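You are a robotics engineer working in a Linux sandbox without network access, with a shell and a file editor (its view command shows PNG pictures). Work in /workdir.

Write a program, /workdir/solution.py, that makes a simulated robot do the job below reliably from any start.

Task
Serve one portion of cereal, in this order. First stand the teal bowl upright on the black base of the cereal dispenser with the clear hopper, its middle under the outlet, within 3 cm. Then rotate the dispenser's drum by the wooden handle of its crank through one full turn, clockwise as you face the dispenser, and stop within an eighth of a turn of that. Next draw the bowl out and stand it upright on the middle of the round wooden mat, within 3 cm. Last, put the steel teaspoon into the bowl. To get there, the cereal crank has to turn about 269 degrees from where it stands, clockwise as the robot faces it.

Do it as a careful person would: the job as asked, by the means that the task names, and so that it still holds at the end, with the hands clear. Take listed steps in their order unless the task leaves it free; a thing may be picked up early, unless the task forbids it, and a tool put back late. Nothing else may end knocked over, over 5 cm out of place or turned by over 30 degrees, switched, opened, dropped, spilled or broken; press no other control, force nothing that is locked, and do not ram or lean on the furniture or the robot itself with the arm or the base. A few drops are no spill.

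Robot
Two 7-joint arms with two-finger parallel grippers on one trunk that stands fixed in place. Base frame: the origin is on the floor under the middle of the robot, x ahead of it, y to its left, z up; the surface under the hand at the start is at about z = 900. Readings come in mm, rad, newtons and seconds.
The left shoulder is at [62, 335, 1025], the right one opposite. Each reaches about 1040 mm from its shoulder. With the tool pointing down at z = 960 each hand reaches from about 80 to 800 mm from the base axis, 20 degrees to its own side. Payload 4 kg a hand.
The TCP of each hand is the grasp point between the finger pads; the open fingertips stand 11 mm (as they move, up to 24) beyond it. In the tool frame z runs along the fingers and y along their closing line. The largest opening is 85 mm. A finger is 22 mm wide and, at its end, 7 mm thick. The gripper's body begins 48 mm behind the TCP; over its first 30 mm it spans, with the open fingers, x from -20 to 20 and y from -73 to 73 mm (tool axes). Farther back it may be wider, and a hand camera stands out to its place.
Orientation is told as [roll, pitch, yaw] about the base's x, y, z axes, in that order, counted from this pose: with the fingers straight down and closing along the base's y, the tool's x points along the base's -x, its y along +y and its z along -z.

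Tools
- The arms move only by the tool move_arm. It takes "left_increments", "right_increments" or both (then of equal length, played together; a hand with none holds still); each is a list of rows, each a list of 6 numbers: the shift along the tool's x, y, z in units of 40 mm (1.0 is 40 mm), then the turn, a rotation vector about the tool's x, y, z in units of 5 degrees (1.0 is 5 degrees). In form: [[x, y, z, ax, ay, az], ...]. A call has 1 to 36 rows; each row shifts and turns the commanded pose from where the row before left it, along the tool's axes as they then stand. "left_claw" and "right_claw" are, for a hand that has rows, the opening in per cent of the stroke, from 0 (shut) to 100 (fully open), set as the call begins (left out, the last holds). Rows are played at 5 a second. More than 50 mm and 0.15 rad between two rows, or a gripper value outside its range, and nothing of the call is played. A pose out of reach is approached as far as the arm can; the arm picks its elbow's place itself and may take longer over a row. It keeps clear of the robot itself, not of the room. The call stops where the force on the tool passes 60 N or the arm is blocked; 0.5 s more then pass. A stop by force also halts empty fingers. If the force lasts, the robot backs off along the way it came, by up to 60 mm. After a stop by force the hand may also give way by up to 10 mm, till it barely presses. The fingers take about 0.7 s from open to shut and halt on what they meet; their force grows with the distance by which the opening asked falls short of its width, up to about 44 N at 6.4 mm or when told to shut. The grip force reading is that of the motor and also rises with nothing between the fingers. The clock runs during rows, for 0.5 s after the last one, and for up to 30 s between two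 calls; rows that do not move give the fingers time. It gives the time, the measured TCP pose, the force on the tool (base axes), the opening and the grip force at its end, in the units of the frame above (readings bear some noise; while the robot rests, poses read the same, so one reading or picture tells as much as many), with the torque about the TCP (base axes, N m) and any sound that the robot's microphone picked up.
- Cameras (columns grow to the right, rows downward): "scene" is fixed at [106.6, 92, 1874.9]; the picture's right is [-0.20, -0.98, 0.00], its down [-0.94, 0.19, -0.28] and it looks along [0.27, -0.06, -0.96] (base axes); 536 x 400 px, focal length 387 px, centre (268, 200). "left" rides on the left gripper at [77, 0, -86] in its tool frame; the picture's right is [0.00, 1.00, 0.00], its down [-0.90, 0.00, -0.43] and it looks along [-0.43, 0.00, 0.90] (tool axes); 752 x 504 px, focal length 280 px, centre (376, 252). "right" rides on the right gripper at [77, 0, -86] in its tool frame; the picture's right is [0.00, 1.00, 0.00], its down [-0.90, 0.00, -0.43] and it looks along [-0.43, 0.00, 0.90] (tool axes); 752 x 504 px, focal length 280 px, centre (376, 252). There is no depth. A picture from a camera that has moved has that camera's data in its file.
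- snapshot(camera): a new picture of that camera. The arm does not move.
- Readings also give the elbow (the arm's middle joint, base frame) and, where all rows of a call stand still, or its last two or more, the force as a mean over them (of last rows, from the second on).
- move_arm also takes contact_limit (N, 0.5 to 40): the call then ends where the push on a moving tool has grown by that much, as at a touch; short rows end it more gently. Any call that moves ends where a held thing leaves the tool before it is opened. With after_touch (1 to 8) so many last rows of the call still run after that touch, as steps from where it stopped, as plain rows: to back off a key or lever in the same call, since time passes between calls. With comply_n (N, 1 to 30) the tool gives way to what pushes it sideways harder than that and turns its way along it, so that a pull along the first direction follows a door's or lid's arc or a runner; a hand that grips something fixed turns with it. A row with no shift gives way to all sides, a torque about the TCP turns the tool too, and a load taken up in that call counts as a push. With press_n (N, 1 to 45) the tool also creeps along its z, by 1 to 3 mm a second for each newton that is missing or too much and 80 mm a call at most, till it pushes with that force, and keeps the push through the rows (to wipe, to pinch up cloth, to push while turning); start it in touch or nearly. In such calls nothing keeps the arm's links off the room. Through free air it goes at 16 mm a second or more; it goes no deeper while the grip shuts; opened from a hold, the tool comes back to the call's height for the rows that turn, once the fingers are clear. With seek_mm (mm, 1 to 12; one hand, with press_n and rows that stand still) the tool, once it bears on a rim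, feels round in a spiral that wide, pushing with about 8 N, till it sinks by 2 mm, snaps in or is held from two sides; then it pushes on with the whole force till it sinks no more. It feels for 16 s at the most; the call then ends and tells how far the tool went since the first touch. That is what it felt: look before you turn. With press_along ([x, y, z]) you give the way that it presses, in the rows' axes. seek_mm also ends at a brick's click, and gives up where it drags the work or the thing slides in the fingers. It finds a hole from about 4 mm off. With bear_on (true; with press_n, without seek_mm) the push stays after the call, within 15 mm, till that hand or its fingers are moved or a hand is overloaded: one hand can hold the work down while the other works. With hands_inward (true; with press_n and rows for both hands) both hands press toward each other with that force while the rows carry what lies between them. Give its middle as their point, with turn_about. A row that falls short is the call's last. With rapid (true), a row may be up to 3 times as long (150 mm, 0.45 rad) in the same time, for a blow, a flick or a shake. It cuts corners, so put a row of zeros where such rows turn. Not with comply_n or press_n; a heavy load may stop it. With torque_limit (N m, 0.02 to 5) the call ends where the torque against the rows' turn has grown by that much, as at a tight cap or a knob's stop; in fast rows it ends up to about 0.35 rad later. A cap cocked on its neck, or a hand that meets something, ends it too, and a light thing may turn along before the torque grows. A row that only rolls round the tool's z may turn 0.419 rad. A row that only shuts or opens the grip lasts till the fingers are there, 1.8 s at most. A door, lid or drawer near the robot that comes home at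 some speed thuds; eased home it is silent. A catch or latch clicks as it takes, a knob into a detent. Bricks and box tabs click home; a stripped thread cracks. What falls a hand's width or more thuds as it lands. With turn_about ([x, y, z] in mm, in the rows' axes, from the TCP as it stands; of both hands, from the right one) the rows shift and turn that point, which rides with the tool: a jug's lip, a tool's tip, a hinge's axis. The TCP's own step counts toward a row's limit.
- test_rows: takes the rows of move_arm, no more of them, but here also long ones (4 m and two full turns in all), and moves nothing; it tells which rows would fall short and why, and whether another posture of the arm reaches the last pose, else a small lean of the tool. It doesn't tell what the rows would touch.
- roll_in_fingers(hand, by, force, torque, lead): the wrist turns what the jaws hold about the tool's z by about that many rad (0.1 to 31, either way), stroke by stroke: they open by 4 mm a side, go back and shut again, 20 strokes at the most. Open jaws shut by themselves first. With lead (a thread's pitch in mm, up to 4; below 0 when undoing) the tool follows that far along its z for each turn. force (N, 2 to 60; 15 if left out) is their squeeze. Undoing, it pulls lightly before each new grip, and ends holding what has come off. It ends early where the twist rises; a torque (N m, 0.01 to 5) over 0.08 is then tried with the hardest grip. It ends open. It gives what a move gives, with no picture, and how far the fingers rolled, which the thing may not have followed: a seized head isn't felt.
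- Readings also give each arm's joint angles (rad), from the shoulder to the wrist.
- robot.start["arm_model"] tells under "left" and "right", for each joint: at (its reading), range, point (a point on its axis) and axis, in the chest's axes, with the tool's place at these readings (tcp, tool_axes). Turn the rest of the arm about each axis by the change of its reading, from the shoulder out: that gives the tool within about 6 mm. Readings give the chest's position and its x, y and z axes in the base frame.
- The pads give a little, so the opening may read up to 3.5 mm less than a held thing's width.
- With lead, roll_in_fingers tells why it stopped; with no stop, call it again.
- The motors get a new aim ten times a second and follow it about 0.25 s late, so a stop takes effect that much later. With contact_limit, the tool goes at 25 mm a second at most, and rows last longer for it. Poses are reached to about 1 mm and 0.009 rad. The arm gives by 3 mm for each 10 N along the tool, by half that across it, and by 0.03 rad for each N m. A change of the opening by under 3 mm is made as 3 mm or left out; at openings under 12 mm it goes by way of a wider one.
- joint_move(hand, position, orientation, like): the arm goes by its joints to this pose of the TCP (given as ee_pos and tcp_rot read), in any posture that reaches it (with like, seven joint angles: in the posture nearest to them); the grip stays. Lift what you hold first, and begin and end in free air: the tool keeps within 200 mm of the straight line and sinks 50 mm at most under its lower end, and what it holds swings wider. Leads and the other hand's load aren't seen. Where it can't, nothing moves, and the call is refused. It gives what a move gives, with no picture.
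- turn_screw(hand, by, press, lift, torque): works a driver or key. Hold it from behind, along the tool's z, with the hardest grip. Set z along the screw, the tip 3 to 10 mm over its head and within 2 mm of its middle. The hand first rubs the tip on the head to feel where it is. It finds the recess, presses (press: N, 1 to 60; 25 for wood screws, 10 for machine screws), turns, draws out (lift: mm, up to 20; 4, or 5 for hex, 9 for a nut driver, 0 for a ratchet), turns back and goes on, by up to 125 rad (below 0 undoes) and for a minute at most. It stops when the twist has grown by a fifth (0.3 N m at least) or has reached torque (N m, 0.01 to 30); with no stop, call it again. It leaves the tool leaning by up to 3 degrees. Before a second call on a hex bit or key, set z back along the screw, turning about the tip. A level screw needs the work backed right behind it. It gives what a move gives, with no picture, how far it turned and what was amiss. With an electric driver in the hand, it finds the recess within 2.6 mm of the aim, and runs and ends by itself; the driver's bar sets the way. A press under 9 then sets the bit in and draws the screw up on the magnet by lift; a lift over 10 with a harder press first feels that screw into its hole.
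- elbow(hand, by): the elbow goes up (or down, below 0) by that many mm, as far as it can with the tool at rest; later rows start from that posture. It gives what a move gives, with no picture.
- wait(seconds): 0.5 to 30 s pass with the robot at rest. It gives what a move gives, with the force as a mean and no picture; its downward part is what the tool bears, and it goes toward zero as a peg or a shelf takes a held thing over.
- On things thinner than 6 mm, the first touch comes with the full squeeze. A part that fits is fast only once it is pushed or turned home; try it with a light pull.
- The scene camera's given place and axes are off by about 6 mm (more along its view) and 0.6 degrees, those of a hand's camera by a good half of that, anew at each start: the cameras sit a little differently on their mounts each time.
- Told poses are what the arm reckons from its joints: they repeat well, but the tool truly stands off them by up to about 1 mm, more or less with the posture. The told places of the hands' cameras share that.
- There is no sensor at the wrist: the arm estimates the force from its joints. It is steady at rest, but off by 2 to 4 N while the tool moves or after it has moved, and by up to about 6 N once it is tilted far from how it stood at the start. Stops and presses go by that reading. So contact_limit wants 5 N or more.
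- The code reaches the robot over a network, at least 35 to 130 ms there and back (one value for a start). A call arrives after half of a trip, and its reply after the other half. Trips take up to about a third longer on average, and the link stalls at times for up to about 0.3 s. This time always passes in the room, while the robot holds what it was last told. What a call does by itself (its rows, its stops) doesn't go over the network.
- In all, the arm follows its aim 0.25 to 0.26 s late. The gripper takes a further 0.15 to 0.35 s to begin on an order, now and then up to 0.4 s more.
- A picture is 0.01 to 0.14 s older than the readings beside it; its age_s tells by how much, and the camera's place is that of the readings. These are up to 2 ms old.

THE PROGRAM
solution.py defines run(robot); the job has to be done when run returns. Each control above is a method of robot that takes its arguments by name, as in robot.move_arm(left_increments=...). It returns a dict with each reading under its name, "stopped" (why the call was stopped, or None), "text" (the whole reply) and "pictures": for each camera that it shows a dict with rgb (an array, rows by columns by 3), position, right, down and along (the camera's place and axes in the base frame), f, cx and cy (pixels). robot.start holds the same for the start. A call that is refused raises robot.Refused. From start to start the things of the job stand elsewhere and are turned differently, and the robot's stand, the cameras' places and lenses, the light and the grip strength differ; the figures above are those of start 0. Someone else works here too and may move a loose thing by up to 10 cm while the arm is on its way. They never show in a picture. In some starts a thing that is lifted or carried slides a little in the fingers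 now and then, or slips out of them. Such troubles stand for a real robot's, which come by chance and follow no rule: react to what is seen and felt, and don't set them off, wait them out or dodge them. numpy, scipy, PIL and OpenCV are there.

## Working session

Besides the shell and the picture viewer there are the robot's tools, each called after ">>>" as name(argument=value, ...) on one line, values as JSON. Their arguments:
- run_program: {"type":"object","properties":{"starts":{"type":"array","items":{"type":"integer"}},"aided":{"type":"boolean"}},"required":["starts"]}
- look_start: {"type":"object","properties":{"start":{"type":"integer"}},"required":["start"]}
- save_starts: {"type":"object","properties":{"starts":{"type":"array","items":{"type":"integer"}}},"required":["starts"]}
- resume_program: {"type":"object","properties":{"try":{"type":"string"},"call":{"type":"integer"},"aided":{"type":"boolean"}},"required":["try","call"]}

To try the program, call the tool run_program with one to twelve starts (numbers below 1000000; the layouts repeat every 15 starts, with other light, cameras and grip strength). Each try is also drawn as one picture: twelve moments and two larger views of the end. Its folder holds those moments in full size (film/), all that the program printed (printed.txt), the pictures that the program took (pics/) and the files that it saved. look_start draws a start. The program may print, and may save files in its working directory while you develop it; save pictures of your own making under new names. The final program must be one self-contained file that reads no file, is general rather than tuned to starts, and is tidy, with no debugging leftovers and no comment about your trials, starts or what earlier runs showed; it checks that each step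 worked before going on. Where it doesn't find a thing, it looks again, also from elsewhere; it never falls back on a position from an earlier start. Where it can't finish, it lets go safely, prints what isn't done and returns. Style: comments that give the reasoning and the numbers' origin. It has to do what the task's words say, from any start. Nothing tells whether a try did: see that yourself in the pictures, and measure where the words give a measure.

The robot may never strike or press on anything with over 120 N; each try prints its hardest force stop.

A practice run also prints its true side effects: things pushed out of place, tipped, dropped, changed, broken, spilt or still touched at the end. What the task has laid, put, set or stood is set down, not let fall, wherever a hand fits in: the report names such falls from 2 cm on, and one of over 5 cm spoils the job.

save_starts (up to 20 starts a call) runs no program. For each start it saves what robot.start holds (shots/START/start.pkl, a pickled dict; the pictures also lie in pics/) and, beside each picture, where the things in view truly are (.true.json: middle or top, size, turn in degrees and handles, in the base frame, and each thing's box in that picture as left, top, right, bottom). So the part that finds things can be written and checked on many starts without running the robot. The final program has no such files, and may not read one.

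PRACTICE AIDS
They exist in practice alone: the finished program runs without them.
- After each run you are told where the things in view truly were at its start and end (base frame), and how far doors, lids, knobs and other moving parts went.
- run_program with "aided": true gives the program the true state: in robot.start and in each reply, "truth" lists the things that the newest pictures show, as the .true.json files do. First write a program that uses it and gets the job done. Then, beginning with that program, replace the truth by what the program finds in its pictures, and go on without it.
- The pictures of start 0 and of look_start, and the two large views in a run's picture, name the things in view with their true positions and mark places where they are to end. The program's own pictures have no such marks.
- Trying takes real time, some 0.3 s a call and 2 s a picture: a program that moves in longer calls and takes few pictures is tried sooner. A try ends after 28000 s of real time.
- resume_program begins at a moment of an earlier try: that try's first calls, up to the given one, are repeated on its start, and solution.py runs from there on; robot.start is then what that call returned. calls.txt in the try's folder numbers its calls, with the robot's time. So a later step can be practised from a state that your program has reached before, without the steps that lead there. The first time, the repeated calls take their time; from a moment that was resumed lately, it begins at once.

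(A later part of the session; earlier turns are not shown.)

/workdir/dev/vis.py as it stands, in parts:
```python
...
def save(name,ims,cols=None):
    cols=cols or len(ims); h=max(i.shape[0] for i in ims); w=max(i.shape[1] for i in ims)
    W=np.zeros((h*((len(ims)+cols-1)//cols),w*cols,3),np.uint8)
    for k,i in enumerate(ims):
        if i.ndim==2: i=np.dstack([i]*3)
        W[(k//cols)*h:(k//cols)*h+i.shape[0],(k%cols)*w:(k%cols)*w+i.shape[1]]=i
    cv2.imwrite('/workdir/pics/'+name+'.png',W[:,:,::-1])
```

>>> run_program(starts=[137,138,139,140,141,142,143,144,145,146,148,151])

```text
start 137: the program ran to its end; ended at 453 s after 207 calls; force stops 0; side effects: none; picture: runs/022_start137/film.png
truly, at the start (base frame, mm): cereal bowl middle [431.0, 20.0, 930.0], turned -113.0 degrees; spot under the cereal dispenser top [698.0, -80.0, 912.0], turned -90.0 degrees; cereal crank middle [626.0, -98.0, 1063.0], turned to 91.2 degrees (shut 0.0, open 360.0); trivet middle [406.0, 315.0, 905.0], turned 179.0 degrees; teaspoon middle [361.0, -224.0, 903.0], turned -14.0 degrees; crock spigot middle [519.0, -400.0, 1128.0], turned to 0.0 degrees (shut 0.0, open 70.0); dish brush middle [378.0, -420.0, 920.0], turned 90.0 degrees; water crock middle [649.0, -400.0, 1078.0], turned -90.0 degrees; sandwich press switch middle [539.0, 170.0, 928.0], turned to -7.0 degrees (shut -7.0, open 7.0); cereal dispenser middle [716.0, -80.0, 1080.0], turned -90.0 degrees; sandwich press plate middle [653.0, 280.0, 993.0], turned to -0.0 degrees (shut 0.0, open 100.0); water cupboard drawer middle [509.0, -277.0, 771.0], slid to 0.0 (shut 0.0, open 406.0); measuring beaker middle [418.0, 480.0, 948.0], turned 90.0 degrees; sandwich press middle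 [676.0, 280.0, 934.0], turned -90.0 degrees
truly, at the end (base frame, mm): cereal bowl middle [393.0, 316.0, 940.0], turned -113.0 degrees; spot under the cereal dispenser top [698.0, -80.0, 912.0], turned -90.0 degrees; cereal crank middle [626.0, -80.0, 1082.0], turned to 361.6 degrees (shut 0.0, open 360.0); trivet middle [406.0, 315.0, 905.0], turned 179.0 degrees; teaspoon middle [396.0, 287.0, 952.0], turned 104.0 degrees; crock spigot middle [519.0, -400.0, 1128.0], turned to 0.0 degrees (shut 0.0, open 70.0); dish brush middle [378.0, -420.0, 920.0], turned 90.0 degrees; measuring beaker middle [418.0, 480.0, 948.0], turned 90.0 degrees; water crock middle [649.0, -400.0, 1078.0], turned -90.0 degrees
truly, parts that move: cereal crank turns from 0 (shut) to 360 (open) degrees: 91.2 at the start, 91.1 to 361.6 on the way, 361.6 at the end; crock spigot turns from 0 (shut) to 70 (open) degrees: 0 at the start, 0 to 0 on the way, 0 at the end; sandwich press switch turns from -7 (shut) to 7 (open) degrees: -7 at the start, -7 to -7 on the way, -7 at the end; sandwich press plate turns from 0 (shut) to 100 (open) degrees: -0 at the start, -0 to -0 on the way, -0 at the end; water cupboard drawer slides from 0 (shut) to 406 (open) mm: 0 at the start, 0 to 0 on the way, 0 at the end; door-side garden louvre third slat turns from 0 (shut) to 76 (open) degrees: 35 at the start, 35 to 35 on the way, 35 at the end; door-side garden louvre second slat turns from 0 (shut) to 76 (open) degrees: 35 at the start, 35 to 35 on the way, 35 at the end; door-side garden louvre first slat turns from 0 (shut) to 76 (open) degrees: 35 at the start, 35 to 35 on the way, 35 at the end
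Done.

start 138: the program ran to its end; ended at 558 s after 245 calls; force stops 0; side effects: none; picture: runs/022_start138/film.png
truly, at the start (base frame, mm): cereal bowl middle [532.0, -49.0, 930.0], turned 93.0 degrees; spot under the cereal dispenser top [742.0, -80.0, 912.0], turned -90.0 degrees; cereal crank middle [670.0, -98.0, 1063.0], turned to 91.2 degrees (shut 0.0, open 360.0); trivet middle [418.0, 142.0, 905.0], turned -64.0 degrees; teaspoon middle [581.0, -233.0, 903.0], turned 160.0 degrees; crock spigot middle [569.0, -400.0, 1128.0], turned to 0.0 degrees (shut 0.0, open 70.0); dish brush middle [422.0, -420.0, 920.0], turned 90.0 degrees; sandwich press switch middle [589.0, 170.0, 928.0], turned to -7.0 degrees (shut -7.0, open 7.0); water crock middle [699.0, -400.0, 1078.0], turned -90.0 degrees; sandwich press plate middle [703.0, 280.0, 993.0], turned to -0.0 degrees (shut 0.0, open 100.0); cereal dispenser middle [760.0, -80.0, 1080.0], turned -90.0 degrees; water cupboard drawer middle [559.0, -277.0, 771.0], slid to 0.0 (shut 0.0, open 406.0)
truly, at the end (base frame, mm): cereal bowl middle [418.0, 142.0, 940.0], turned 123.0 degrees; spot under the cereal dispenser top [742.0, -79.0, 912.0], turned -90.0 degrees; cereal crank middle [670.0, -78.0, 1082.0], turned to 358.6 degrees (shut 0.0, open 360.0); trivet middle [418.0, 142.0, 905.0], turned -64.0 degrees; teaspoon middle [445.0, 126.0, 952.0], turned 147.0 degrees; crock spigot middle [569.0, -400.0, 1128.0], turned to 0.0 degrees (shut 0.0, open 70.0); dish brush middle [422.0, -420.0, 920.0], turned 90.0 degrees; measuring beaker middle [462.0, 480.0, 948.0], turned 90.0 degrees
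truly, parts that move: cereal crank turns from 0 (shut) to 360 (open) degrees: 91.2 at the start, 91.2 to 358.6 on the way, 358.6 at the end; crock spigot turns from 0 (shut) to 70 (open) degrees: 0 at the start, 0 to 0 on the way, 0 at the end; sandwich press switch turns from -7 (shut) to 7 (open) degrees: -7 at the start, -7 to -7 on the way, -7 at the end; sandwich press plate turns from 0 (shut) to 100 (open) degrees: -0 at the start, -0 to -0 on the way, -0 at the end; water cupboard drawer slides from 0 (shut) to 406 (open) mm: 0 at the start, 0 to 0 on the way, 0 at the end; snack cupboard drawer slides from 0 (shut) to 406 (open) mm: 0 at the start, 0 to 0 on the way, 0 at the end; door-side garden louvre second slat turns from 0 (shut) to 76 (open) degrees: 35 at the start, 35 to 35 on the way, 35 at the end; door-side garden louvre first slat turns from 0 (shut) to 76 (open) degrees: 35 at the start, 35 to 35 on the way, 35 at the end
Trying to put the spoon into the bowl: the right arm was stopped (stopped in row 7 (right hand): the held thing left the tool).
Done.

start 139: the program ran to its end; ended at 446 s after 207 calls; force stops 0; side effects: none; picture: runs/022_start139/film.png
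truly, at the start (base frame, mm): cereal bowl middle [432.0, -82.0, 930.0], turned -3.0 degrees; spot under the cereal dispenser top [710.0, -84.0, 912.0], turned -90.0 degrees; cereal crank middle [638.0, -103.0, 1063.0], turned to 91.2 degrees (shut 0.0, open 360.0); trivet middle [415.0, 152.0, 905.0], turned -125.0 degrees; teaspoon middle [686.0, -251.0, 903.0], turned 148.0 degrees; sandwich press switch middle [589.0, 120.0, 928.0], turned to -7.0 degrees (shut -7.0, open 7.0); dish brush middle [390.0, -424.0, 920.0], turned 90.0 degrees; sandwich press plate middle [703.0, 230.0, 993.0], turned to -0.0 degrees (shut 0.0, open 100.0); cereal dispenser middle [728.0, -84.0, 1080.0], turned -90.0 degrees
truly, at the end (base frame, mm): cereal bowl middle [415.0, 152.0, 940.0], turned -17.0 degrees; spot under the cereal dispenser top [710.0, -84.0, 912.0], turned -90.0 degrees; cereal crank middle [638.0, -85.0, 1082.0], turned to 363.4 degrees (shut 0.0, open 360.0); trivet middle [415.0, 152.0, 905.0], turned -125.0 degrees; teaspoon middle [430.0, 130.0, 952.0], turned 124.0 degrees; crock spigot middle [569.0, -450.0, 1128.0], turned to 0.0 degrees (shut 0.0, open 70.0); dish brush middle [390.0, -424.0, 920.0], turned 90.0 degrees; measuring beaker middle [430.0, 476.0, 948.0], turned 90.0 degrees
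truly, parts that move: cereal crank turns from 0 (shut) to 360 (open) degrees: 91.2 at the start, 91.2 to 363.4 on the way, 363.4 at the end; sandwich press switch turns from -7 (shut) to 7 (open) degrees: -7 at the start, -7 to -7 on the way, -7 at the end; sandwich press plate turns from 0 (shut) to 100 (open) degrees: -0 at the start, -0 to -0 on the way, -0 at the end; crock spigot turns from 0 (shut) to 70 (open) degrees: 0 at the start, 0 to 0 on the way, 0 at the end; snack cupboard drawer slides from 0 (shut) to 406 (open) mm: 0 at the start, 0 to 0 on the way, 0 at the end; water cupboard drawer slides from 0 (shut) to 406 (open) mm: 0 at the start, 0 to 0 on the way, 0 at the end; door-side garden louvre third slat turns from 0 (shut) to 76 (open) degrees: 35 at the start, 35 to 35 on the way, 35 at the end; corner garden louvre crank turns from 0 (shut) to 300 (open) degrees: 140 at the start, 140 to 140 on the way, 140 at the end
Done.

start 140: the program ran to its end; ended at 487 s after 222 calls; force stops 0; side effects: none; picture: runs/022_start140/film.png
truly, at the start (base frame, mm): cereal bowl middle [285.0, 70.0, 930.0], turned -122.0 degrees; spot under the cereal dispenser top [597.0, -80.0, 912.0], turned -90.0 degrees; cereal crank middle [525.0, -98.0, 1063.0], turned to 91.2 degrees (shut 0.0, open 360.0); trivet middle [281.0, 315.0, 905.0], turned -67.0 degrees; teaspoon middle [240.0, -193.0, 903.0], turned 58.0 degrees; crock spigot middle [419.0, -400.0, 1128.0], turned to 0.0 degrees (shut 0.0, open 70.0); sandwich press switch middle [439.0, 170.0, 928.0], turned to -7.0 degrees (shut -7.0, open 7.0); sandwich press plate middle [553.0, 280.0, 993.0], turned to -0.0 degrees (shut 0.0, open 100.0); cereal dispenser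 middle [615.0, -80.0, 1080.0], turned -90.0 degrees; water crock middle [549.0, -400.0, 1078.0], turned -90.0 degrees; dish brush middle [277.0, -420.0, 920.0], turned 90.0 degrees; sandwich press middle [576.0, 280.0, 934.0], turned -90.0 degrees; water cupboard drawer middle [409.0, -277.0, 771.0], slid to 0.0 (shut 0.0, open 406.0); measuring beaker middle [317.0, 480.0, 948.0], turned 90.0 degrees
truly, at the end (base frame, mm): cereal bowl middle [281.0, 313.0, 940.0], turned -103.0 degrees; spot under the cereal dispenser top [597.0, -80.0, 912.0], turned -90.0 degrees; cereal crank middle [525.0, -80.0, 1082.0], turned to 359.7 degrees (shut 0.0, open 360.0); trivet middle [281.0, 315.0, 905.0], turned -67.0 degrees; teaspoon middle [282.0, 287.0, 952.0], turned 91.0 degrees; crock spigot middle [419.0, -400.0, 1128.0], turned to 0.0 degrees (shut 0.0, open 70.0); water crock middle [549.0, -400.0, 1078.0], turned -90.0 degrees; sandwich press plate middle [553.0, 280.0, 993.0], turned to -0.0 degrees (shut 0.0, open 100.0); dish brush middle [277.0, -420.0, 920.0], turned 90.0 degrees; measuring beaker middle [317.0, 480.0, 948.0], turned 90.0 degrees; sandwich press switch middle [439.0, 170.0, 928.0], turned to -7.0 degrees (shut -7.0, open 7.0)
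truly, parts that move: cereal crank turns from 0 (shut) to 360 (open) degrees: 91.2 at the start, 91.2 to 359.7 on the way, 359.7 at the end; crock spigot turns from 0 (shut) to 70 (open) degrees: 0 at the start, 0 to 0 on the way, 0 at the end; sandwich press switch turns from -7 (shut) to 7 (open) degrees: -7 at the start, -7 to -7 on the way, -7 at the end; sandwich press plate turns from 0 (shut) to 100 (open) degrees: -0 at the start, -0 to -0 on the way, -0 at the end; water cupboard drawer slides from 0 (shut) to 406 (open) mm: 0 at the start, 0 to 0 on the way, 0 at the end; corner garden louvre crank turns from 0 (shut) to 300 (open) degrees: 140 at the start, 140 to 140 on the way, 140 at the end; door-side garden louvre second slat turns from 0 (shut) to 76 (open) degrees: 35 at the start, 35 to 35 on the way, 35 at the end; door-side garden louvre first slat turns from 0 (shut) to 76 (open) degrees: 35 at the start, 35 to 35 on the way, 35 at the end
Done.

start 141: the program ran to its end; ended at 544 s after 243 calls; force stops 0; side effects: none; picture: runs/022_start141/film.png
truly, at the start (base frame, mm): cereal bowl middle [576.0, 21.0, 930.0], turned -47.0 degrees; spot under the cereal dispenser top [783.0, -151.0, 912.0], turned -135.0 degrees; cereal crank middle [719.0, -113.0, 1063.0], turned to 91.2 degrees (shut 0.0, open 360.0); trivet middle [711.0, 136.0, 905.0], turned -39.0 degrees; teaspoon middle [517.0, -137.0, 903.0], turned 31.0 degrees; crock spigot middle [508.0, -226.0, 1128.0], turned to 0.0 degrees (shut 0.0, open 70.0); dish brush middle [316.0, -165.0, 920.0], turned 45.0 degrees; water crock middle [600.0, -318.0, 1078.0], turned -135.0 degrees
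truly, at the end (base frame, mm): cereal bowl middle [710.0, 138.0, 940.0], turned -87.0 degrees; spot under the cereal dispenser top [783.0, -151.0, 912.0], turned -135.0 degrees; cereal crank middle [732.0, -100.0, 1082.0], turned to 360.5 degrees (shut 0.0, open 360.0); trivet middle [711.0, 136.0, 905.0], turned -39.0 degrees; teaspoon middle [693.0, 119.0, 951.0], turned 48.0 degrees; crock spigot middle [508.0, -226.0, 1128.0], turned to 0.0 degrees (shut 0.0, open 70.0); water crock middle [600.0, -318.0, 1078.0], turned -135.0 degrees; dish brush middle [316.0, -165.0, 920.0], turned 45.0 degrees
truly, parts that move: cereal crank turns from 0 (shut) to 360 (open) degrees: 91.2 at the start, 91 to 360.5 on the way, 360.5 at the end; crock spigot turns from 0 (shut) to 70 (open) degrees: 0 at the start, 0 to 0 on the way, 0 at the end; left code dial turns from 0 (shut) to 300 (open) degrees: 0 at the start, 0 to 0 on the way, 0 at the end; sandwich press switch turns from -7 (shut) to 7 (open) degrees: -7 at the start, -7 to -7 on the way, -7 at the end; water cupboard drawer slides from 0 (shut) to 406 (open) mm: 0 at the start, 0 to 0 on the way, 0 at the end; door-side garden louvre crank turns from 0 (shut) to 300 (open) degrees: 140 at the start, 140 to 140 on the way, 140 at the end; sandwich press plate turns from 0 (shut) to 100 (open) degrees: -0 at the start, -0 to -0 on the way, -0 at the end; key box door turns from 0 (shut) to 110 (open) degrees: 0 at the start, 0 to 0 on the way, 0 at the end
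Trying to stand the bowl under the outlet: the bowl is not where it was seen.
Done.

start 142: the program ran to its end; ended at 478 s after 215 calls; force stops 0; side effects: none; picture: runs/022_start142/film.png
truly, at the start (base frame, mm): cereal bowl middle [356.0, 48.0, 930.0], turned 0.0 degrees; spot under the cereal dispenser top [660.0, -146.0, 912.0], turned -90.0 degrees; cereal crank middle [588.0, -165.0, 1063.0], turned to 91.2 degrees (shut 0.0, open 360.0); trivet middle [399.0, 274.0, 905.0], turned -78.0 degrees; teaspoon middle [328.0, -206.0, 903.0], turned 79.0 degrees; sandwich press switch middle [539.0, 70.0, 928.0], turned to -7.0 degrees (shut -7.0, open 7.0); sandwich press plate middle [653.0, 180.0, 993.0], turned to -0.0 degrees (shut 0.0, open 100.0); crock spigot middle [519.0, -500.0, 1128.0], turned to 0.0 degrees (shut 0.0, open 70.0); cereal dispenser middle [678.0, -146.0, 1080.0], turned -90.0 degrees; measuring beaker middle [380.0, 414.0, 948.0], turned 90.0 degrees; dish brush middle [340.0, -486.0, 920.0], turned 90.0 degrees; sandwich press middle [676.0, 180.0, 934.0], turned -90.0 degrees
truly, at the end (base frame, mm): cereal bowl middle [392.0, 272.0, 940.0], turned 26.0 degrees; spot under the cereal dispenser top [660.0, -146.0, 912.0], turned -90.0 degrees; cereal crank middle [588.0, -146.0, 1082.0], turned to 360.7 degrees (shut 0.0, open 360.0); trivet middle [399.0, 274.0, 905.0], turned -78.0 degrees; teaspoon middle [387.0, 247.0, 953.0], turned 85.0 degrees; crock spigot middle [519.0, -500.0, 1128.0], turned to 0.0 degrees (shut 0.0, open 70.0); measuring beaker middle [380.0, 414.0, 948.0], turned 90.0 degrees; dish brush middle [340.0, -486.0, 920.0], turned 90.0 degrees; ice maker lid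 middle [553.0, 600.0, 1146.0], turned to -0.0 degrees (shut 0.0, open 88.0)
truly, parts that move: cereal crank turns from 0 (shut) to 360 (open) degrees: 91.2 at the start, 91.2 to 360.7 on the way, 360.7 at the end; sandwich press switch turns from -7 (shut) to 7 (open) degrees: -7 at the start, -7 to -7 on the way, -7 at the end; sandwich press plate turns from 0 (shut) to 100 (open) degrees: -0 at the start, -0 to -0 on the way, -0 at the end; crock spigot turns from 0 (shut) to 70 (open) degrees: 0 at the start, 0 to 0 on the way, 0 at the end; ice maker button slides from 0 (shut) to 4 (open) mm: -0 at the start, -0 to -0 on the way, -0 at the end; ice maker lid turns from 0 (shut) to 88 (open) degrees: -0 at the start, -0 to -0 on the way, -0 at the end; door-side garden louvre first slat turns from 0 (shut) to 76 (open) degrees: 35 at the start, 35 to 35 on the way, 35 at the end; door-side garden louvre second slat turns from 0 (shut) to 76 (open) degrees: 35 at the start, 35 to 35 on the way, 35 at the end
Done.

start 143: the program ran to its end; ended at 495 s after 230 calls; force stops 0; side effects: none; picture: runs/022_start143/film.png
truly, at the start (base frame, mm): cereal bowl middle [343.0, -101.0, 930.0], turned -138.0 degrees; spot under the cereal dispenser top [610.0, -158.0, 912.0], turned -90.0 degrees; cereal crank middle [538.0, -176.0, 1063.0], turned to 91.2 degrees (shut 0.0, open 360.0); trivet middle [314.0, 189.0, 905.0], turned 26.0 degrees; teaspoon middle [397.0, -269.0, 903.0], turned -6.0 degrees; crock spigot middle [469.0, -450.0, 1128.0], turned to 0.0 degrees (shut 0.0, open 70.0); sandwich press switch middle [489.0, 120.0, 928.0], turned to -7.0 degrees (shut -7.0, open 7.0); sandwich press plate middle [603.0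, 230.0, 993.0], turned to -0.0 degrees (shut 0.0, open 100.0); dish brush middle [290.0, -498.0, 920.0], turned 90.0 degrees; cereal dispenser middle [628.0, -158.0, 1080.0], turned -90.0 degrees; water crock middle [599.0, -450.0, 1078.0], turned -90.0 degrees; sandwich press middle [626.0, 230.0, 934.0], turned -90.0 degrees; water cupboard drawer middle [459.0, -327.0, 771.0], slid to 0.0 (shut 0.0, open 406.0); sandwich press plug middle [838.0, 200.0, 1050.0], turned -90.0 degrees; measuring beaker middle [330.0, 402.0, 948.0], turned 90.0 degrees
truly, at the end (base frame, mm): cereal bowl middle [313.0, 189.0, 940.0], turned -122.0 degrees; spot under the cereal dispenser top [610.0, -158.0, 912.0], turned -90.0 degrees; cereal crank middle [538.0, -158.0, 1082.0], turned to 360.2 degrees (shut 0.0, open 360.0); trivet middle [314.0, 189.0, 905.0], turned 26.0 degrees; teaspoon middle [319.0, 161.0, 953.0], turned 105.0 degrees; measuring beaker middle [330.0, 402.0, 948.0], turned 90.0 degrees; water crock middle [599.0, -450.0, 1078.0], turned -90.0 degrees; dish brush middle [290.0, -498.0, 920.0], turned 90.0 degrees; sandwich press plate middle [603.0, 230.0, 993.0], turned to -0.0 degrees (shut 0.0, open 100.0); ice maker lid middle [503.0, 650.0, 1146.0], turned to -0.0 degrees (shut 0.0, open 88.0); sandwich press switch middle [489.0, 120.0, 928.0], turned to -7.0 degrees (shut -7.0, open 7.0)
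truly, parts that move: cereal crank turns from 0 (shut) to 360 (open) degrees: 91.2 at the start, 91.2 to 360.2 on the way, 360.2 at the end; crock spigot turns from 0 (shut) to 70 (open) degrees: 0 at the start, 0 to 0 on the way, 0 at the end; sandwich press switch turns from -7 (shut) to 7 (open) degrees: -7 at the start, -7 to -7 on the way, -7 at the end; sandwich press plate turns from 0 (shut) to 100 (open) degrees: -0 at the start, -0 to -0 on the way, -0 at the end; water cupboard drawer slides from 0 (shut) to 406 (open) mm: 0 at the start, 0 to 0 on the way, 0 at the end; ice maker lid turns from 0 (shut) to 88 (open) degrees: -0 at the start, -0 to -0 on the way, -0 at the end; ice maker button slides from 0 (shut) to 4 (open) mm: -0 at the start, -0 to -0 on the way, -0 at the end; door-side garden louvre second slat turns from 0 (shut) to 76 (open) degrees: 35 at the start, 35 to 35 on the way, 35 at the end
Done.

start 144: the program ran to its end; ended at 473 s after 225 calls; force stops 0; side effects: none; picture: runs/022_start144/film.png
truly, at the start (base frame, mm): cereal bowl middle [387.0, -85.0, 930.0], turned -81.0 degrees; spot under the cereal dispenser top [630.0, -80.0, 912.0], turned -90.0 degrees; cereal crank middle [558.0, -98.0, 1063.0], turned to 91.2 degrees (shut 0.0, open 360.0); trivet middle [366.0, 224.0, 905.0], turned 2.0 degrees; teaspoon middle [417.0, -316.0, 903.0], turned 9.0 degrees; crock spigot middle [519.0, -400.0, 1128.0], turned to 0.0 degrees (shut 0.0, open 70.0); dish brush middle [310.0, -420.0, 920.0], turned 90.0 degrees; sandwich press switch middle [539.0, 170.0, 928.0], turned to -7.0 degrees (shut -7.0, open 7.0); water crock middle [649.0, -400.0, 1078.0], turned -90.0 degrees; cereal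 dispenser middle [648.0, -80.0, 1080.0], turned -90.0 degrees; sandwich press plate middle [653.0, 280.0, 993.0], turned to -0.0 degrees (shut 0.0, open 100.0); water cupboard drawer middle [509.0, -277.0, 771.0], slid to 0.0 (shut 0.0, open 406.0); sandwich press middle [676.0, 280.0, 934.0], turned -90.0 degrees
truly, at the end (base frame, mm): cereal bowl middle [367.0, 224.0, 940.0], turned -83.0 degrees; spot under the cereal dispenser top [630.0, -79.0, 912.0], turned -90.0 degrees; cereal crank middle [558.0, -78.0, 1082.0], turned to 358.0 degrees (shut 0.0, open 360.0); trivet middle [366.0, 224.0, 905.0], turned 2.0 degrees; teaspoon middle [373.0, 195.0, 953.0], turned 98.0 degrees; crock spigot middle [519.0, -400.0, 1128.0], turned to 0.0 degrees (shut 0.0, open 70.0); dish brush middle [310.0, -420.0, 920.0], turned 90.0 degrees; measuring beaker middle [350.0, 480.0, 948.0], turned 90.0 degrees; water crock middle [649.0, -400.0, 1078.0], turned -90.0 degrees
truly, parts that move: cereal crank turns from 0 (shut) to 360 (open) degrees: 91.2 at the start, 90.9 to 358 on the way, 358 at the end; crock spigot turns from 0 (shut) to 70 (open) degrees: 0 at the start, 0 to 0 on the way, 0 at the end; sandwich press switch turns from -7 (shut) to 7 (open) degrees: -7 at the start, -7 to -7 on the way, -7 at the end; sandwich press plate turns from 0 (shut) to 100 (open) degrees: -0 at the start, -0 to -0 on the way, -0 at the end; water cupboard drawer slides from 0 (shut) to 406 (open) mm: 0 at the start, 0 to 0 on the way, 0 at the end; door-side garden louvre third slat turns from 0 (shut) to 76 (open) degrees: 35 at the start, 35 to 35 on the way, 35 at the end; door-side garden louvre second slat turns from 0 (shut) to 76 (open) degrees: 35 at the start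, 35 to 35 on the way, 35 at the end; door-side garden louvre first slat turns from 0 (shut) to 76 (open) degrees: 35 at the start, 35 to 35 on the way, 35 at the end
Done.

start 145: the program ran to its end; ended at 426 s after 205 calls; force stops 0; side effects: none; picture: runs/022_start145/film.png
truly, at the start (base frame, mm): cereal bowl middle [374.0, -9.0, 930.0], turned -179.0 degrees; spot under the cereal dispenser top [610.0, -73.0, 912.0], turned -90.0 degrees; cereal crank middle [538.0, -92.0, 1063.0], turned to 91.2 degrees (shut 0.0, open 360.0); trivet middle [336.0, 280.0, 905.0], turned 80.0 degrees; teaspoon middle [437.0, -234.0, 903.0], turned 36.0 degrees; sandwich press switch middle [489.0, 120.0, 928.0], turned to -7.0 degrees (shut -7.0, open 7.0); crock spigot middle [469.0, -450.0, 1128.0], turned to 0.0 degrees (shut 0.0, open 70.0); sandwich press plate middle [603.0, 230.0, 993.0], turned to -0.0 degrees (shut 0.0, open 100.0); dish brush middle [290.0, -413.0, 920.0], turned 90.0 degrees; cereal dispenser middle [628.0, -73.0, 1080.0], turned -90.0 degrees; sandwich press middle [626.0, 230.0, 934.0], turned -90.0 degrees; water crock middle [599.0, -450.0, 1078.0], turned -90.0 degrees
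truly, at the end (base frame, mm): cereal bowl middle [335.0, 279.0, 940.0], turned 178.0 degrees; spot under the cereal dispenser top [610.0, -73.0, 912.0], turned -90.0 degrees; cereal crank middle [538.0, -74.0, 1082.0], turned to 362.7 degrees (shut 0.0, open 360.0); trivet middle [336.0, 280.0, 905.0], turned 80.0 degrees; teaspoon middle [340.0, 249.0, 952.0], turned 101.0 degrees; crock spigot middle [469.0, -450.0, 1128.0], turned to 0.0 degrees (shut 0.0, open 70.0); dish brush middle [290.0, -413.0, 920.0], turned 90.0 degrees; measuring beaker middle [330.0, 487.0, 948.0], turned 90.0 degrees; water crock middle [599.0, -450.0, 1078.0], turned -90.0 degrees; sandwich press plate middle [603.0, 230.0, 993.0], turned to -0.0 degrees (shut 0.0, open 100.0); ice maker lid middle [503.0, 650.0, 1146.0], turned to -0.0 degrees (shut 0.0, open 88.0); sandwich press switch middle [489.0, 120.0, 928.0], turned to -7.0 degrees (shut -7.0, open 7.0)
truly, parts that move: cereal crank turns from 0 (shut) to 360 (open) degrees: 91.2 at the start, 91.2 to 362.7 on the way, 362.7 at the end; sandwich press switch turns from -7 (shut) to 7 (open) degrees: -7 at the start, -7 to -7 on the way, -7 at the end; crock spigot turns from 0 (shut) to 70 (open) degrees: 0 at the start, 0 to 0 on the way, 0 at the end; sandwich press plate turns from 0 (shut) to 100 (open) degrees: -0 at the start, -0 to -0 on the way, -0 at the end; corner garden louvre crank turns from 0 (shut) to 300 (open) degrees: 140 at the start, 140 to 140 on the way, 140 at the end; ice maker lid turns from 0 (shut) to 88 (open) degrees: -0 at the start, -0 to -0 on the way, -0 at the end; ice maker button slides from 0 (shut) to 4 (open) mm: -0 at the start, -0 to -0 on the way, -0 at the end; snack cupboard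 drawer slides from 0 (shut) to 406 (open) mm: 0 at the start, 0 to 0 on the way, 0 at the end
Done.

start 146: the program ran to its end; ended at 779 s after 329 calls; force stops 0; side effects: none; picture: runs/022_start146/film.png
truly, at the start (base frame, mm): cereal bowl middle [501.0, -120.0, 930.0], turned -93.0 degrees; spot under the cereal dispenser top [710.0, -158.0, 912.0], turned -90.0 degrees; cereal crank middle [638.0, -176.0, 1063.0], turned to 91.2 degrees (shut 0.0, open 360.0); trivet middle [421.0, 118.0, 905.0], turned -3.0 degrees; teaspoon middle [370.0, -180.0, 903.0], turned -89.0 degrees; crock spigot middle [569.0, -450.0, 1128.0], turned to 0.0 degrees (shut 0.0, open 70.0); sandwich press switch middle [589.0, 120.0, 928.0], turned to -7.0 degrees (shut -7.0, open 7.0); dish brush middle [390.0, -498.0, 920.0], turned 90.0 degrees; sandwich press plate middle [703.0, 230.0, 993.0], turned to -0.0 degrees (shut 0.0, open 100.0); cereal dispenser middle [728.0, -158.0, 1080.0], turned -90.0 degrees; sandwich press middle [726.0, 230.0, 934.0], turned -90.0 degrees; water crock middle [699.0, -450.0, 1078.0], turned -90.0 degrees; measuring beaker middle [430.0, 402.0, 948.0], turned 90.0 degrees
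truly, at the end (base frame, mm): cereal bowl middle [420.0, 122.0, 940.0], turned -72.0 degrees; spot under the cereal dispenser top [710.0, -158.0, 912.0], turned -90.0 degrees; cereal crank middle [638.0, -157.0, 1082.0], turned to 357.8 degrees (shut 0.0, open 360.0); trivet middle [421.0, 118.0, 905.0], turned -3.0 degrees; teaspoon middle [427.0, 97.0, 949.0], turned 108.0 degrees; crock spigot middle [569.0, -450.0, 1128.0], turned to 0.0 degrees (shut 0.0, open 70.0); measuring beaker middle [430.0, 402.0, 948.0], turned 90.0 degrees; dish brush middle [390.0, -498.0, 920.0], turned 90.0 degrees
truly, parts that move: cereal crank turns from 0 (shut) to 360 (open) degrees: 91.2 at the start, 90.9 to 357.8 on the way, 357.8 at the end; crock spigot turns from 0 (shut) to 70 (open) degrees: 0 at the start, 0 to 0 on the way, 0 at the end; sandwich press switch turns from -7 (shut) to 7 (open) degrees: -7 at the start, -7 to -7 on the way, -7 at the end; sandwich press plate turns from 0 (shut) to 100 (open) degrees: -0 at the start, -0 to -0 on the way, -0 at the end; door-side garden louvre third slat turns from 0 (shut) to 76 (open) degrees: 35 at the start, 35 to 35 on the way, 35 at the end; door-side garden louvre second slat turns from 0 (shut) to 76 (open) degrees: 35 at the start, 35 to 35 on the way, 35 at the end; door-side garden louvre crank turns from 0 (shut) to 300 (open) degrees: 140 at the start, 140 to 140 on the way, 140 at the end; door-side garden louvre first slat turns from 0 (shut) to 76 (open) degrees: 35 at the start, 35 to 35 on the way, 35 at the end
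Trying to put the spoon into the bowl: the right arm was stopped (stopped in row 15 (right hand): the held thing left the tool).
Trying to put the spoon into the bowl: the left arm was stopped (stopped in row 11 (left hand): the held thing left the tool).
Trying to put the spoon into the bowl: the spoon lay awkwardly and had to be laid in the open first.
Done.

start 148: the program ran to its end; ended at 440 s after 209 calls; force stops 0; side effects: none; picture: runs/022_start148/film.png
truly, at the start (base frame, mm): cereal bowl middle [388.0, -30.0, 930.0], turned 43.0 degrees; spot under the cereal dispenser top [660.0, -20.0, 912.0], turned -90.0 degrees; cereal crank middle [588.0, -38.0, 1063.0], turned to 91.2 degrees (shut 0.0, open 360.0); trivet middle [378.0, 179.0, 905.0], turned 7.0 degrees; teaspoon middle [457.0, -213.0, 903.0], turned 107.0 degrees; crock spigot middle [519.0, -300.0, 1128.0], turned to 0.0 degrees (shut 0.0, open 70.0); dish brush middle [340.0, -360.0, 920.0], turned 90.0 degrees; water crock middle [649.0, -300.0, 1078.0], turned -90.0 degrees; sandwich press switch middle [539.0, 270.0, 928.0], turned to -7.0 degrees (shut -7.0, open 7.0); cereal dispenser middle [678.0, -20.0, 1080.0], turned -90.0 degrees; water cupboard drawer middle [509.0, -177.0, 771.0], slid to 0.0 (shut 0.0, open 406.0); sandwich press plate middle [653.0, 380.0, 993.0], turned to -0.0 degrees (shut 0.0, open 100.0)
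truly, at the end (base frame, mm): cereal bowl middle [378.0, 180.0, 940.0], turned 25.0 degrees; spot under the cereal dispenser top [660.0, -20.0, 912.0], turned -90.0 degrees; cereal crank middle [588.0, -18.0, 1082.0], turned to 356.4 degrees (shut 0.0, open 360.0); trivet middle [378.0, 179.0, 905.0], turned 7.0 degrees; teaspoon middle [386.0, 157.0, 951.0], turned 111.0 degrees; crock spigot middle [519.0, -300.0, 1128.0], turned to 0.0 degrees (shut 0.0, open 70.0); dish brush middle [340.0, -360.0, 920.0], turned 90.0 degrees; water crock middle [649.0, -300.0, 1078.0], turned -90.0 degrees; sandwich press switch middle [539.0, 270.0, 928.0], turned to -7.0 degrees (shut -7.0, open 7.0); measuring beaker middle [380.0, 540.0, 948.0], turned 90.0 degrees
truly, parts that move: cereal crank turns from 0 (shut) to 360 (open) degrees: 91.2 at the start, 90.8 to 356.4 on the way, 356.4 at the end; crock spigot turns from 0 (shut) to 70 (open) degrees: 0 at the start, 0 to 0 on the way, 0 at the end; sandwich press switch turns from -7 (shut) to 7 (open) degrees: -7 at the start, -7 to -7 on the way, -7 at the end; water cupboard drawer slides from 0 (shut) to 406 (open) mm: 0 at the start, 0 to 0 on the way, 0 at the end; sandwich press plate turns from 0 (shut) to 100 (open) degrees: -0 at the start, -0 to -0 on the way, -0 at the end; door-side garden louvre first slat turns from 0 (shut) to 76 (open) degrees: 35 at the start, 35 to 35 on the way, 35 at the end; door-side garden louvre second slat turns from 0 (shut) to 76 (open) degrees: 35 at the start, 35 to 35 on the way, 35 at the end; door-side garden louvre crank turns from 0 (shut) to 300 (open) degrees: 140 at the start, 140 to 140 on the way, 140 at the end
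Done.

start 151: the program ran to its end; ended at 600 s after 263 calls; force stops 0; side effects: none; picture: runs/022_start151/film.png
truly, at the start (base frame, mm): cereal bowl middle [272.0, 15.0, 930.0], turned -175.0 degrees; spot under the cereal dispenser top [560.0, -36.0, 912.0], turned -90.0 degrees; cereal crank middle [488.0, -54.0, 1063.0], turned to 91.2 degrees (shut 0.0, open 360.0); trivet middle [288.0, 222.0, 905.0], turned -119.0 degrees; teaspoon middle [337.0, -135.0, 903.0], turned 1.0 degrees; crock spigot middle [419.0, -300.0, 1128.0], turned to 0.0 degrees (shut 0.0, open 70.0); water crock middle [549.0, -300.0, 1078.0], turned -90.0 degrees; cereal dispenser middle [578.0, -36.0, 1080.0], turned -90.0 degrees; sandwich press switch middle [439.0, 270.0, 928.0], turned to -7.0 degrees (shut -7.0, open 7.0); dish brush middle [240.0, -376.0, 920.0], turned 90.0 degrees; sandwich press plate middle [553.0, 380.0, 993.0], turned to -0.0 degrees (shut 0.0, open 100.0); water cupboard drawer middle [409.0, -177.0, 771.0], slid to 0.0 (shut 0.0, open 406.0); sandwich press middle [576.0, 380.0, 934.0], turned -90.0 degrees
truly, at the end (base frame, mm): cereal bowl middle [284.0, 219.0, 940.0], turned -177.0 degrees; spot under the cereal dispenser top [560.0, -36.0, 912.0], turned -90.0 degrees; cereal crank middle [488.0, -35.0, 1082.0], turned to 357.2 degrees (shut 0.0, open 360.0); trivet middle [288.0, 222.0, 905.0], turned -119.0 degrees; teaspoon middle [293.0, 193.0, 950.0], turned 105.0 degrees; crock spigot middle [419.0, -300.0, 1128.0], turned to 0.0 degrees (shut 0.0, open 70.0); water crock middle [549.0, -300.0, 1078.0], turned -90.0 degrees; dish brush middle [240.0, -376.0, 920.0], turned 90.0 degrees; sandwich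 press plate middle [553.0, 380.0, 993.0], turned to -0.0 degrees (shut 0.0, open 100.0); measuring beaker middle [280.0, 524.0, 948.0], turned 90.0 degrees
truly, parts that move: cereal crank turns from 0 (shut) to 360 (open) degrees: 91.2 at the start, 90.8 to 357.2 on the way, 357.2 at the end; crock spigot turns from 0 (shut) to 70 (open) degrees: 0 at the start, 0 to 0 on the way, 0 at the end; sandwich press switch turns from -7 (shut) to 7 (open) degrees: -7 at the start, -7 to -7 on the way, -7 at the end; sandwich press plate turns from 0 (shut) to 100 (open) degrees: -0 at the start, -0 to -0 on the way, -0 at the end; water cupboard drawer slides from 0 (shut) to 406 (open) mm: 0 at the start, 0 to 0 on the way, 0 at the end; door-side garden louvre first slat turns from 0 (shut) to 76 (open) degrees: 35 at the start, 35 to 35 on the way, 35 at the end; door-side garden louvre third slat turns from 0 (shut) to 76 (open) degrees: 35 at the start, 35 to 35 on the way, 35 at the end; door-side garden louvre second slat turns from 0 (shut) to 76 (open) degrees: 35 at the start, 35 to 35 on the way, 35 at the end
Trying to put the spoon into the bowl: the left arm was stopped (stopped in row 8 (left hand): the held thing left the tool).
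Done.
```

```bash
cd /workdir; md5sum solution.py dev/final_v13.py; wc solution.py; ls runs | tail -14; ls runs/022_start141 runs/022_start141/pics runs/022_start141/film; cat runs/022_start141/printed.txt
```

```text
ae1cb2aa1a908ed158f225cdd97f5999  solution.py
ae1cb2aa1a908ed158f225cdd97f5999  dev/final_v13.py
 1779 11662 91356 solution.py
021_start121
021_start136
022_start137
022_start138
022_start139
022_start140
022_start141
022_start142
022_start143
022_start144
022_start145
022_start146
022_start148
022_start151
runs/022_start141:
calls.txt
film
film.png
pics
printed.txt
solution.py

runs/022_start141/film:
00_0s.png
01_38s.png
02_77s.png
03_99s.png
04_127s.png
05_176s.png
06_216s.png
07_289s.png
08_339s.png
09_384s.png
10_498s.png
11_544s.png

runs/022_start141/pics:
000_left.json
000_left.png
000_right.json
000_right.png
000_scene.json
000_scene.png
007_left.json
007_left.png
009_left.json
009_left.png
016_right.json
016_right.png
018_right.json
018_right.png
023_left.json
023_left.png
024_right.json
024_right.png
025_scene.json
025_scene.png
029_left.json
029_left.png
038_right.json
038_right.png
045_left.json
045_left.png
046_right.json
046_right.png
047_scene.json
047_scene.png
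054_left.json
054_left.png
056_left.json
056_left.png
067_left.json
067_left.png
076_right.json
076_right.png
082_left.json
082_left.png
083_right.json
083_right.png
084_scene.json
084_scene.png
092_left.json
092_left.png
094_left.json
094_left.png
099_left.json
099_left.png
101_left.json
101_left.png
102_left.json
102_left.png
103_right.json
103_right.png
104_scene.json
104_scene.png
106_left.json
106_left.png
121_left.json
121_left.png
130_right.json
130_right.png
143_left.json
143_left.png
144_right.json
144_right.png
145_scene.json
145_scene.png
162_left.json
162_left.png
170_right.json
170_right.png
175_left.json
175_left.png
176_right.json
176_right.png
177_scene.json
177_scene.png
178_left.json
178_left.png
179_right.json
179_right.png
180_scene.json
180_scene.png
186_left.json
186_left.png
188_left.json
188_left.png
193_left.json
193_left.png
195_left.json
195_left.png
197_left.json
197_left.png
198_left.json
198_left.png
199_right.json
199_right.png
200_scene.json
200_scene.png
202_left.json
202_left.png
212_left.json
212_left.png
213_right.json
213_right.png
214_scene.json
214_scene.png
216_left.json
216_left.png
218_left.json
218_left.png
223_right.json
223_right.png
225_right.json
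225_right.png
229_left.json
229_left.png
230_right.json
230_right.png
231_scene.json
231_scene.png
239_left.json
239_left.png
242_left.json
242_left.png
249_left.json
249_left.png
250_right.json
250_right.png
251_scene.json
251_scene.png
264_left.json
264_left.png
269_left.json
269_left.png
277_right.json
277_right.png
Trying to stand the bowl under the outlet: the bowl is not where it was seen.
Done.
```

```bash
cd /workdir; grep -n -i "269\|full turn\|TURN_" solution.py | head -20; sed -n 1,40p solution.py
python3 - <<'E'
from PIL import Image, ImageDraw
import glob
fs=['000','025','047','084','104','145']
W=Image.new('RGB',(536*3,400*2))
for i,f in enumerate(fs):
    im=Image.open(f'runs/022_start141/pics/{f}_scene.png').convert('RGB'); ImageDraw.Draw(im).text((5,5),f,fill=(255,0,0))
    W.paste(im,((i%3)*536,(i//3)*400))
W.save('/tmp/m141.png')
ds=sorted(glob.glob('runs/022_start*'))
W=Image.new('RGB',(480*4,360*3))
for i,d in enumerate(ds):
    f=sorted(glob.glob(d+'/pics/*_scene.png'))[-1]
    im=Image.open(f).convert('RGB').resize((480,360)); ImageDraw.Draw(im).text((5,5),d[-8:]+' '+f[-13:],fill=(255,0,0))
    W.paste(im,((i%4)*480,(i//4)*360))
W.save('/tmp/mend.png')
E
```

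```text
31:# The task gives 269 degrees as the way from where the crank stands to the drum's full turn.
32:CRANK_TURN = radians(269)
1504:    def turn_crank(self):
1760:             ("turn the crank", job.turn_crank),
"""Serve one portion of cereal: bowl under the outlet, crank round, bowl onto the mat, spoon in.

The cameras are first calibrated on the speckled counter. Every thing is found by fitting its
known shape to several pictures, is looked at again just before it is touched, and is measured
once more after each step. Lengths are mm, angles rad, poses 4 x 4 matrices in the base frame.
The sizes of the things and of the hand were read off rectified close-up pictures.
"""
import contextlib
import functools
import itertools
import math
from math import cos, pi, radians, sin
from typing import Callable, NamedTuple

import cv2
import numpy as np
from scipy.optimize import least_squares
from scipy.spatial.transform import Rotation

X, Y, UP = np.eye(3)

# Bowl: outer (radius, height) from foot to rim. Its wall leans out by 25 degrees at the rim.
BOWL = ((30.0, 0.0), (52.0, 18.0), (63.0, 38.0), (72.0, 59.0))
FOOT_R, (RIM_R, RIM_Z), WALL_LEAN = BOWL[0][0], BOWL[-1], radians(25)
MAT_R, MAT_Z = 75.0, 10.0
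# Dispenser. Its frame lies on the counter under the outlet, x pointing to its back.
BASE_FRONT, BASE_BACK, BASE_HALF, BASE_Z = -90.0, 125.0, 90.0, 12.0
AXLE_Z, CRANK_R = 163.0, 26.0
HANDLE_END, HANDLE_ROOT = -112.0, -55.0
HANDLE_RADII = 11.8, 8.6  # at its end and at its root
# The task gives 269 degrees as the way from where the crank stands to the drum's full turn.
CRANK_TURN = radians(269)
# Spoon. Its frame lies on the counter under the tip of its head, x pointing along the handle.
SPOON_LENGTH, HEAD_LENGTH, HEAD_WIDTH, STEM_WIDTH = 136.0, 43.0, 29.0, 9.5
SPOON_Z = 4.0  # height of its outline
CROCK_R, CROCK_BAND_Z = 105.0, 286.0  # the water crock beside the dispenser, at its blue band
TIPS = 24.0  # nearly shut fingertips stand this far beyond the TCP
STROKE = 85.0
```

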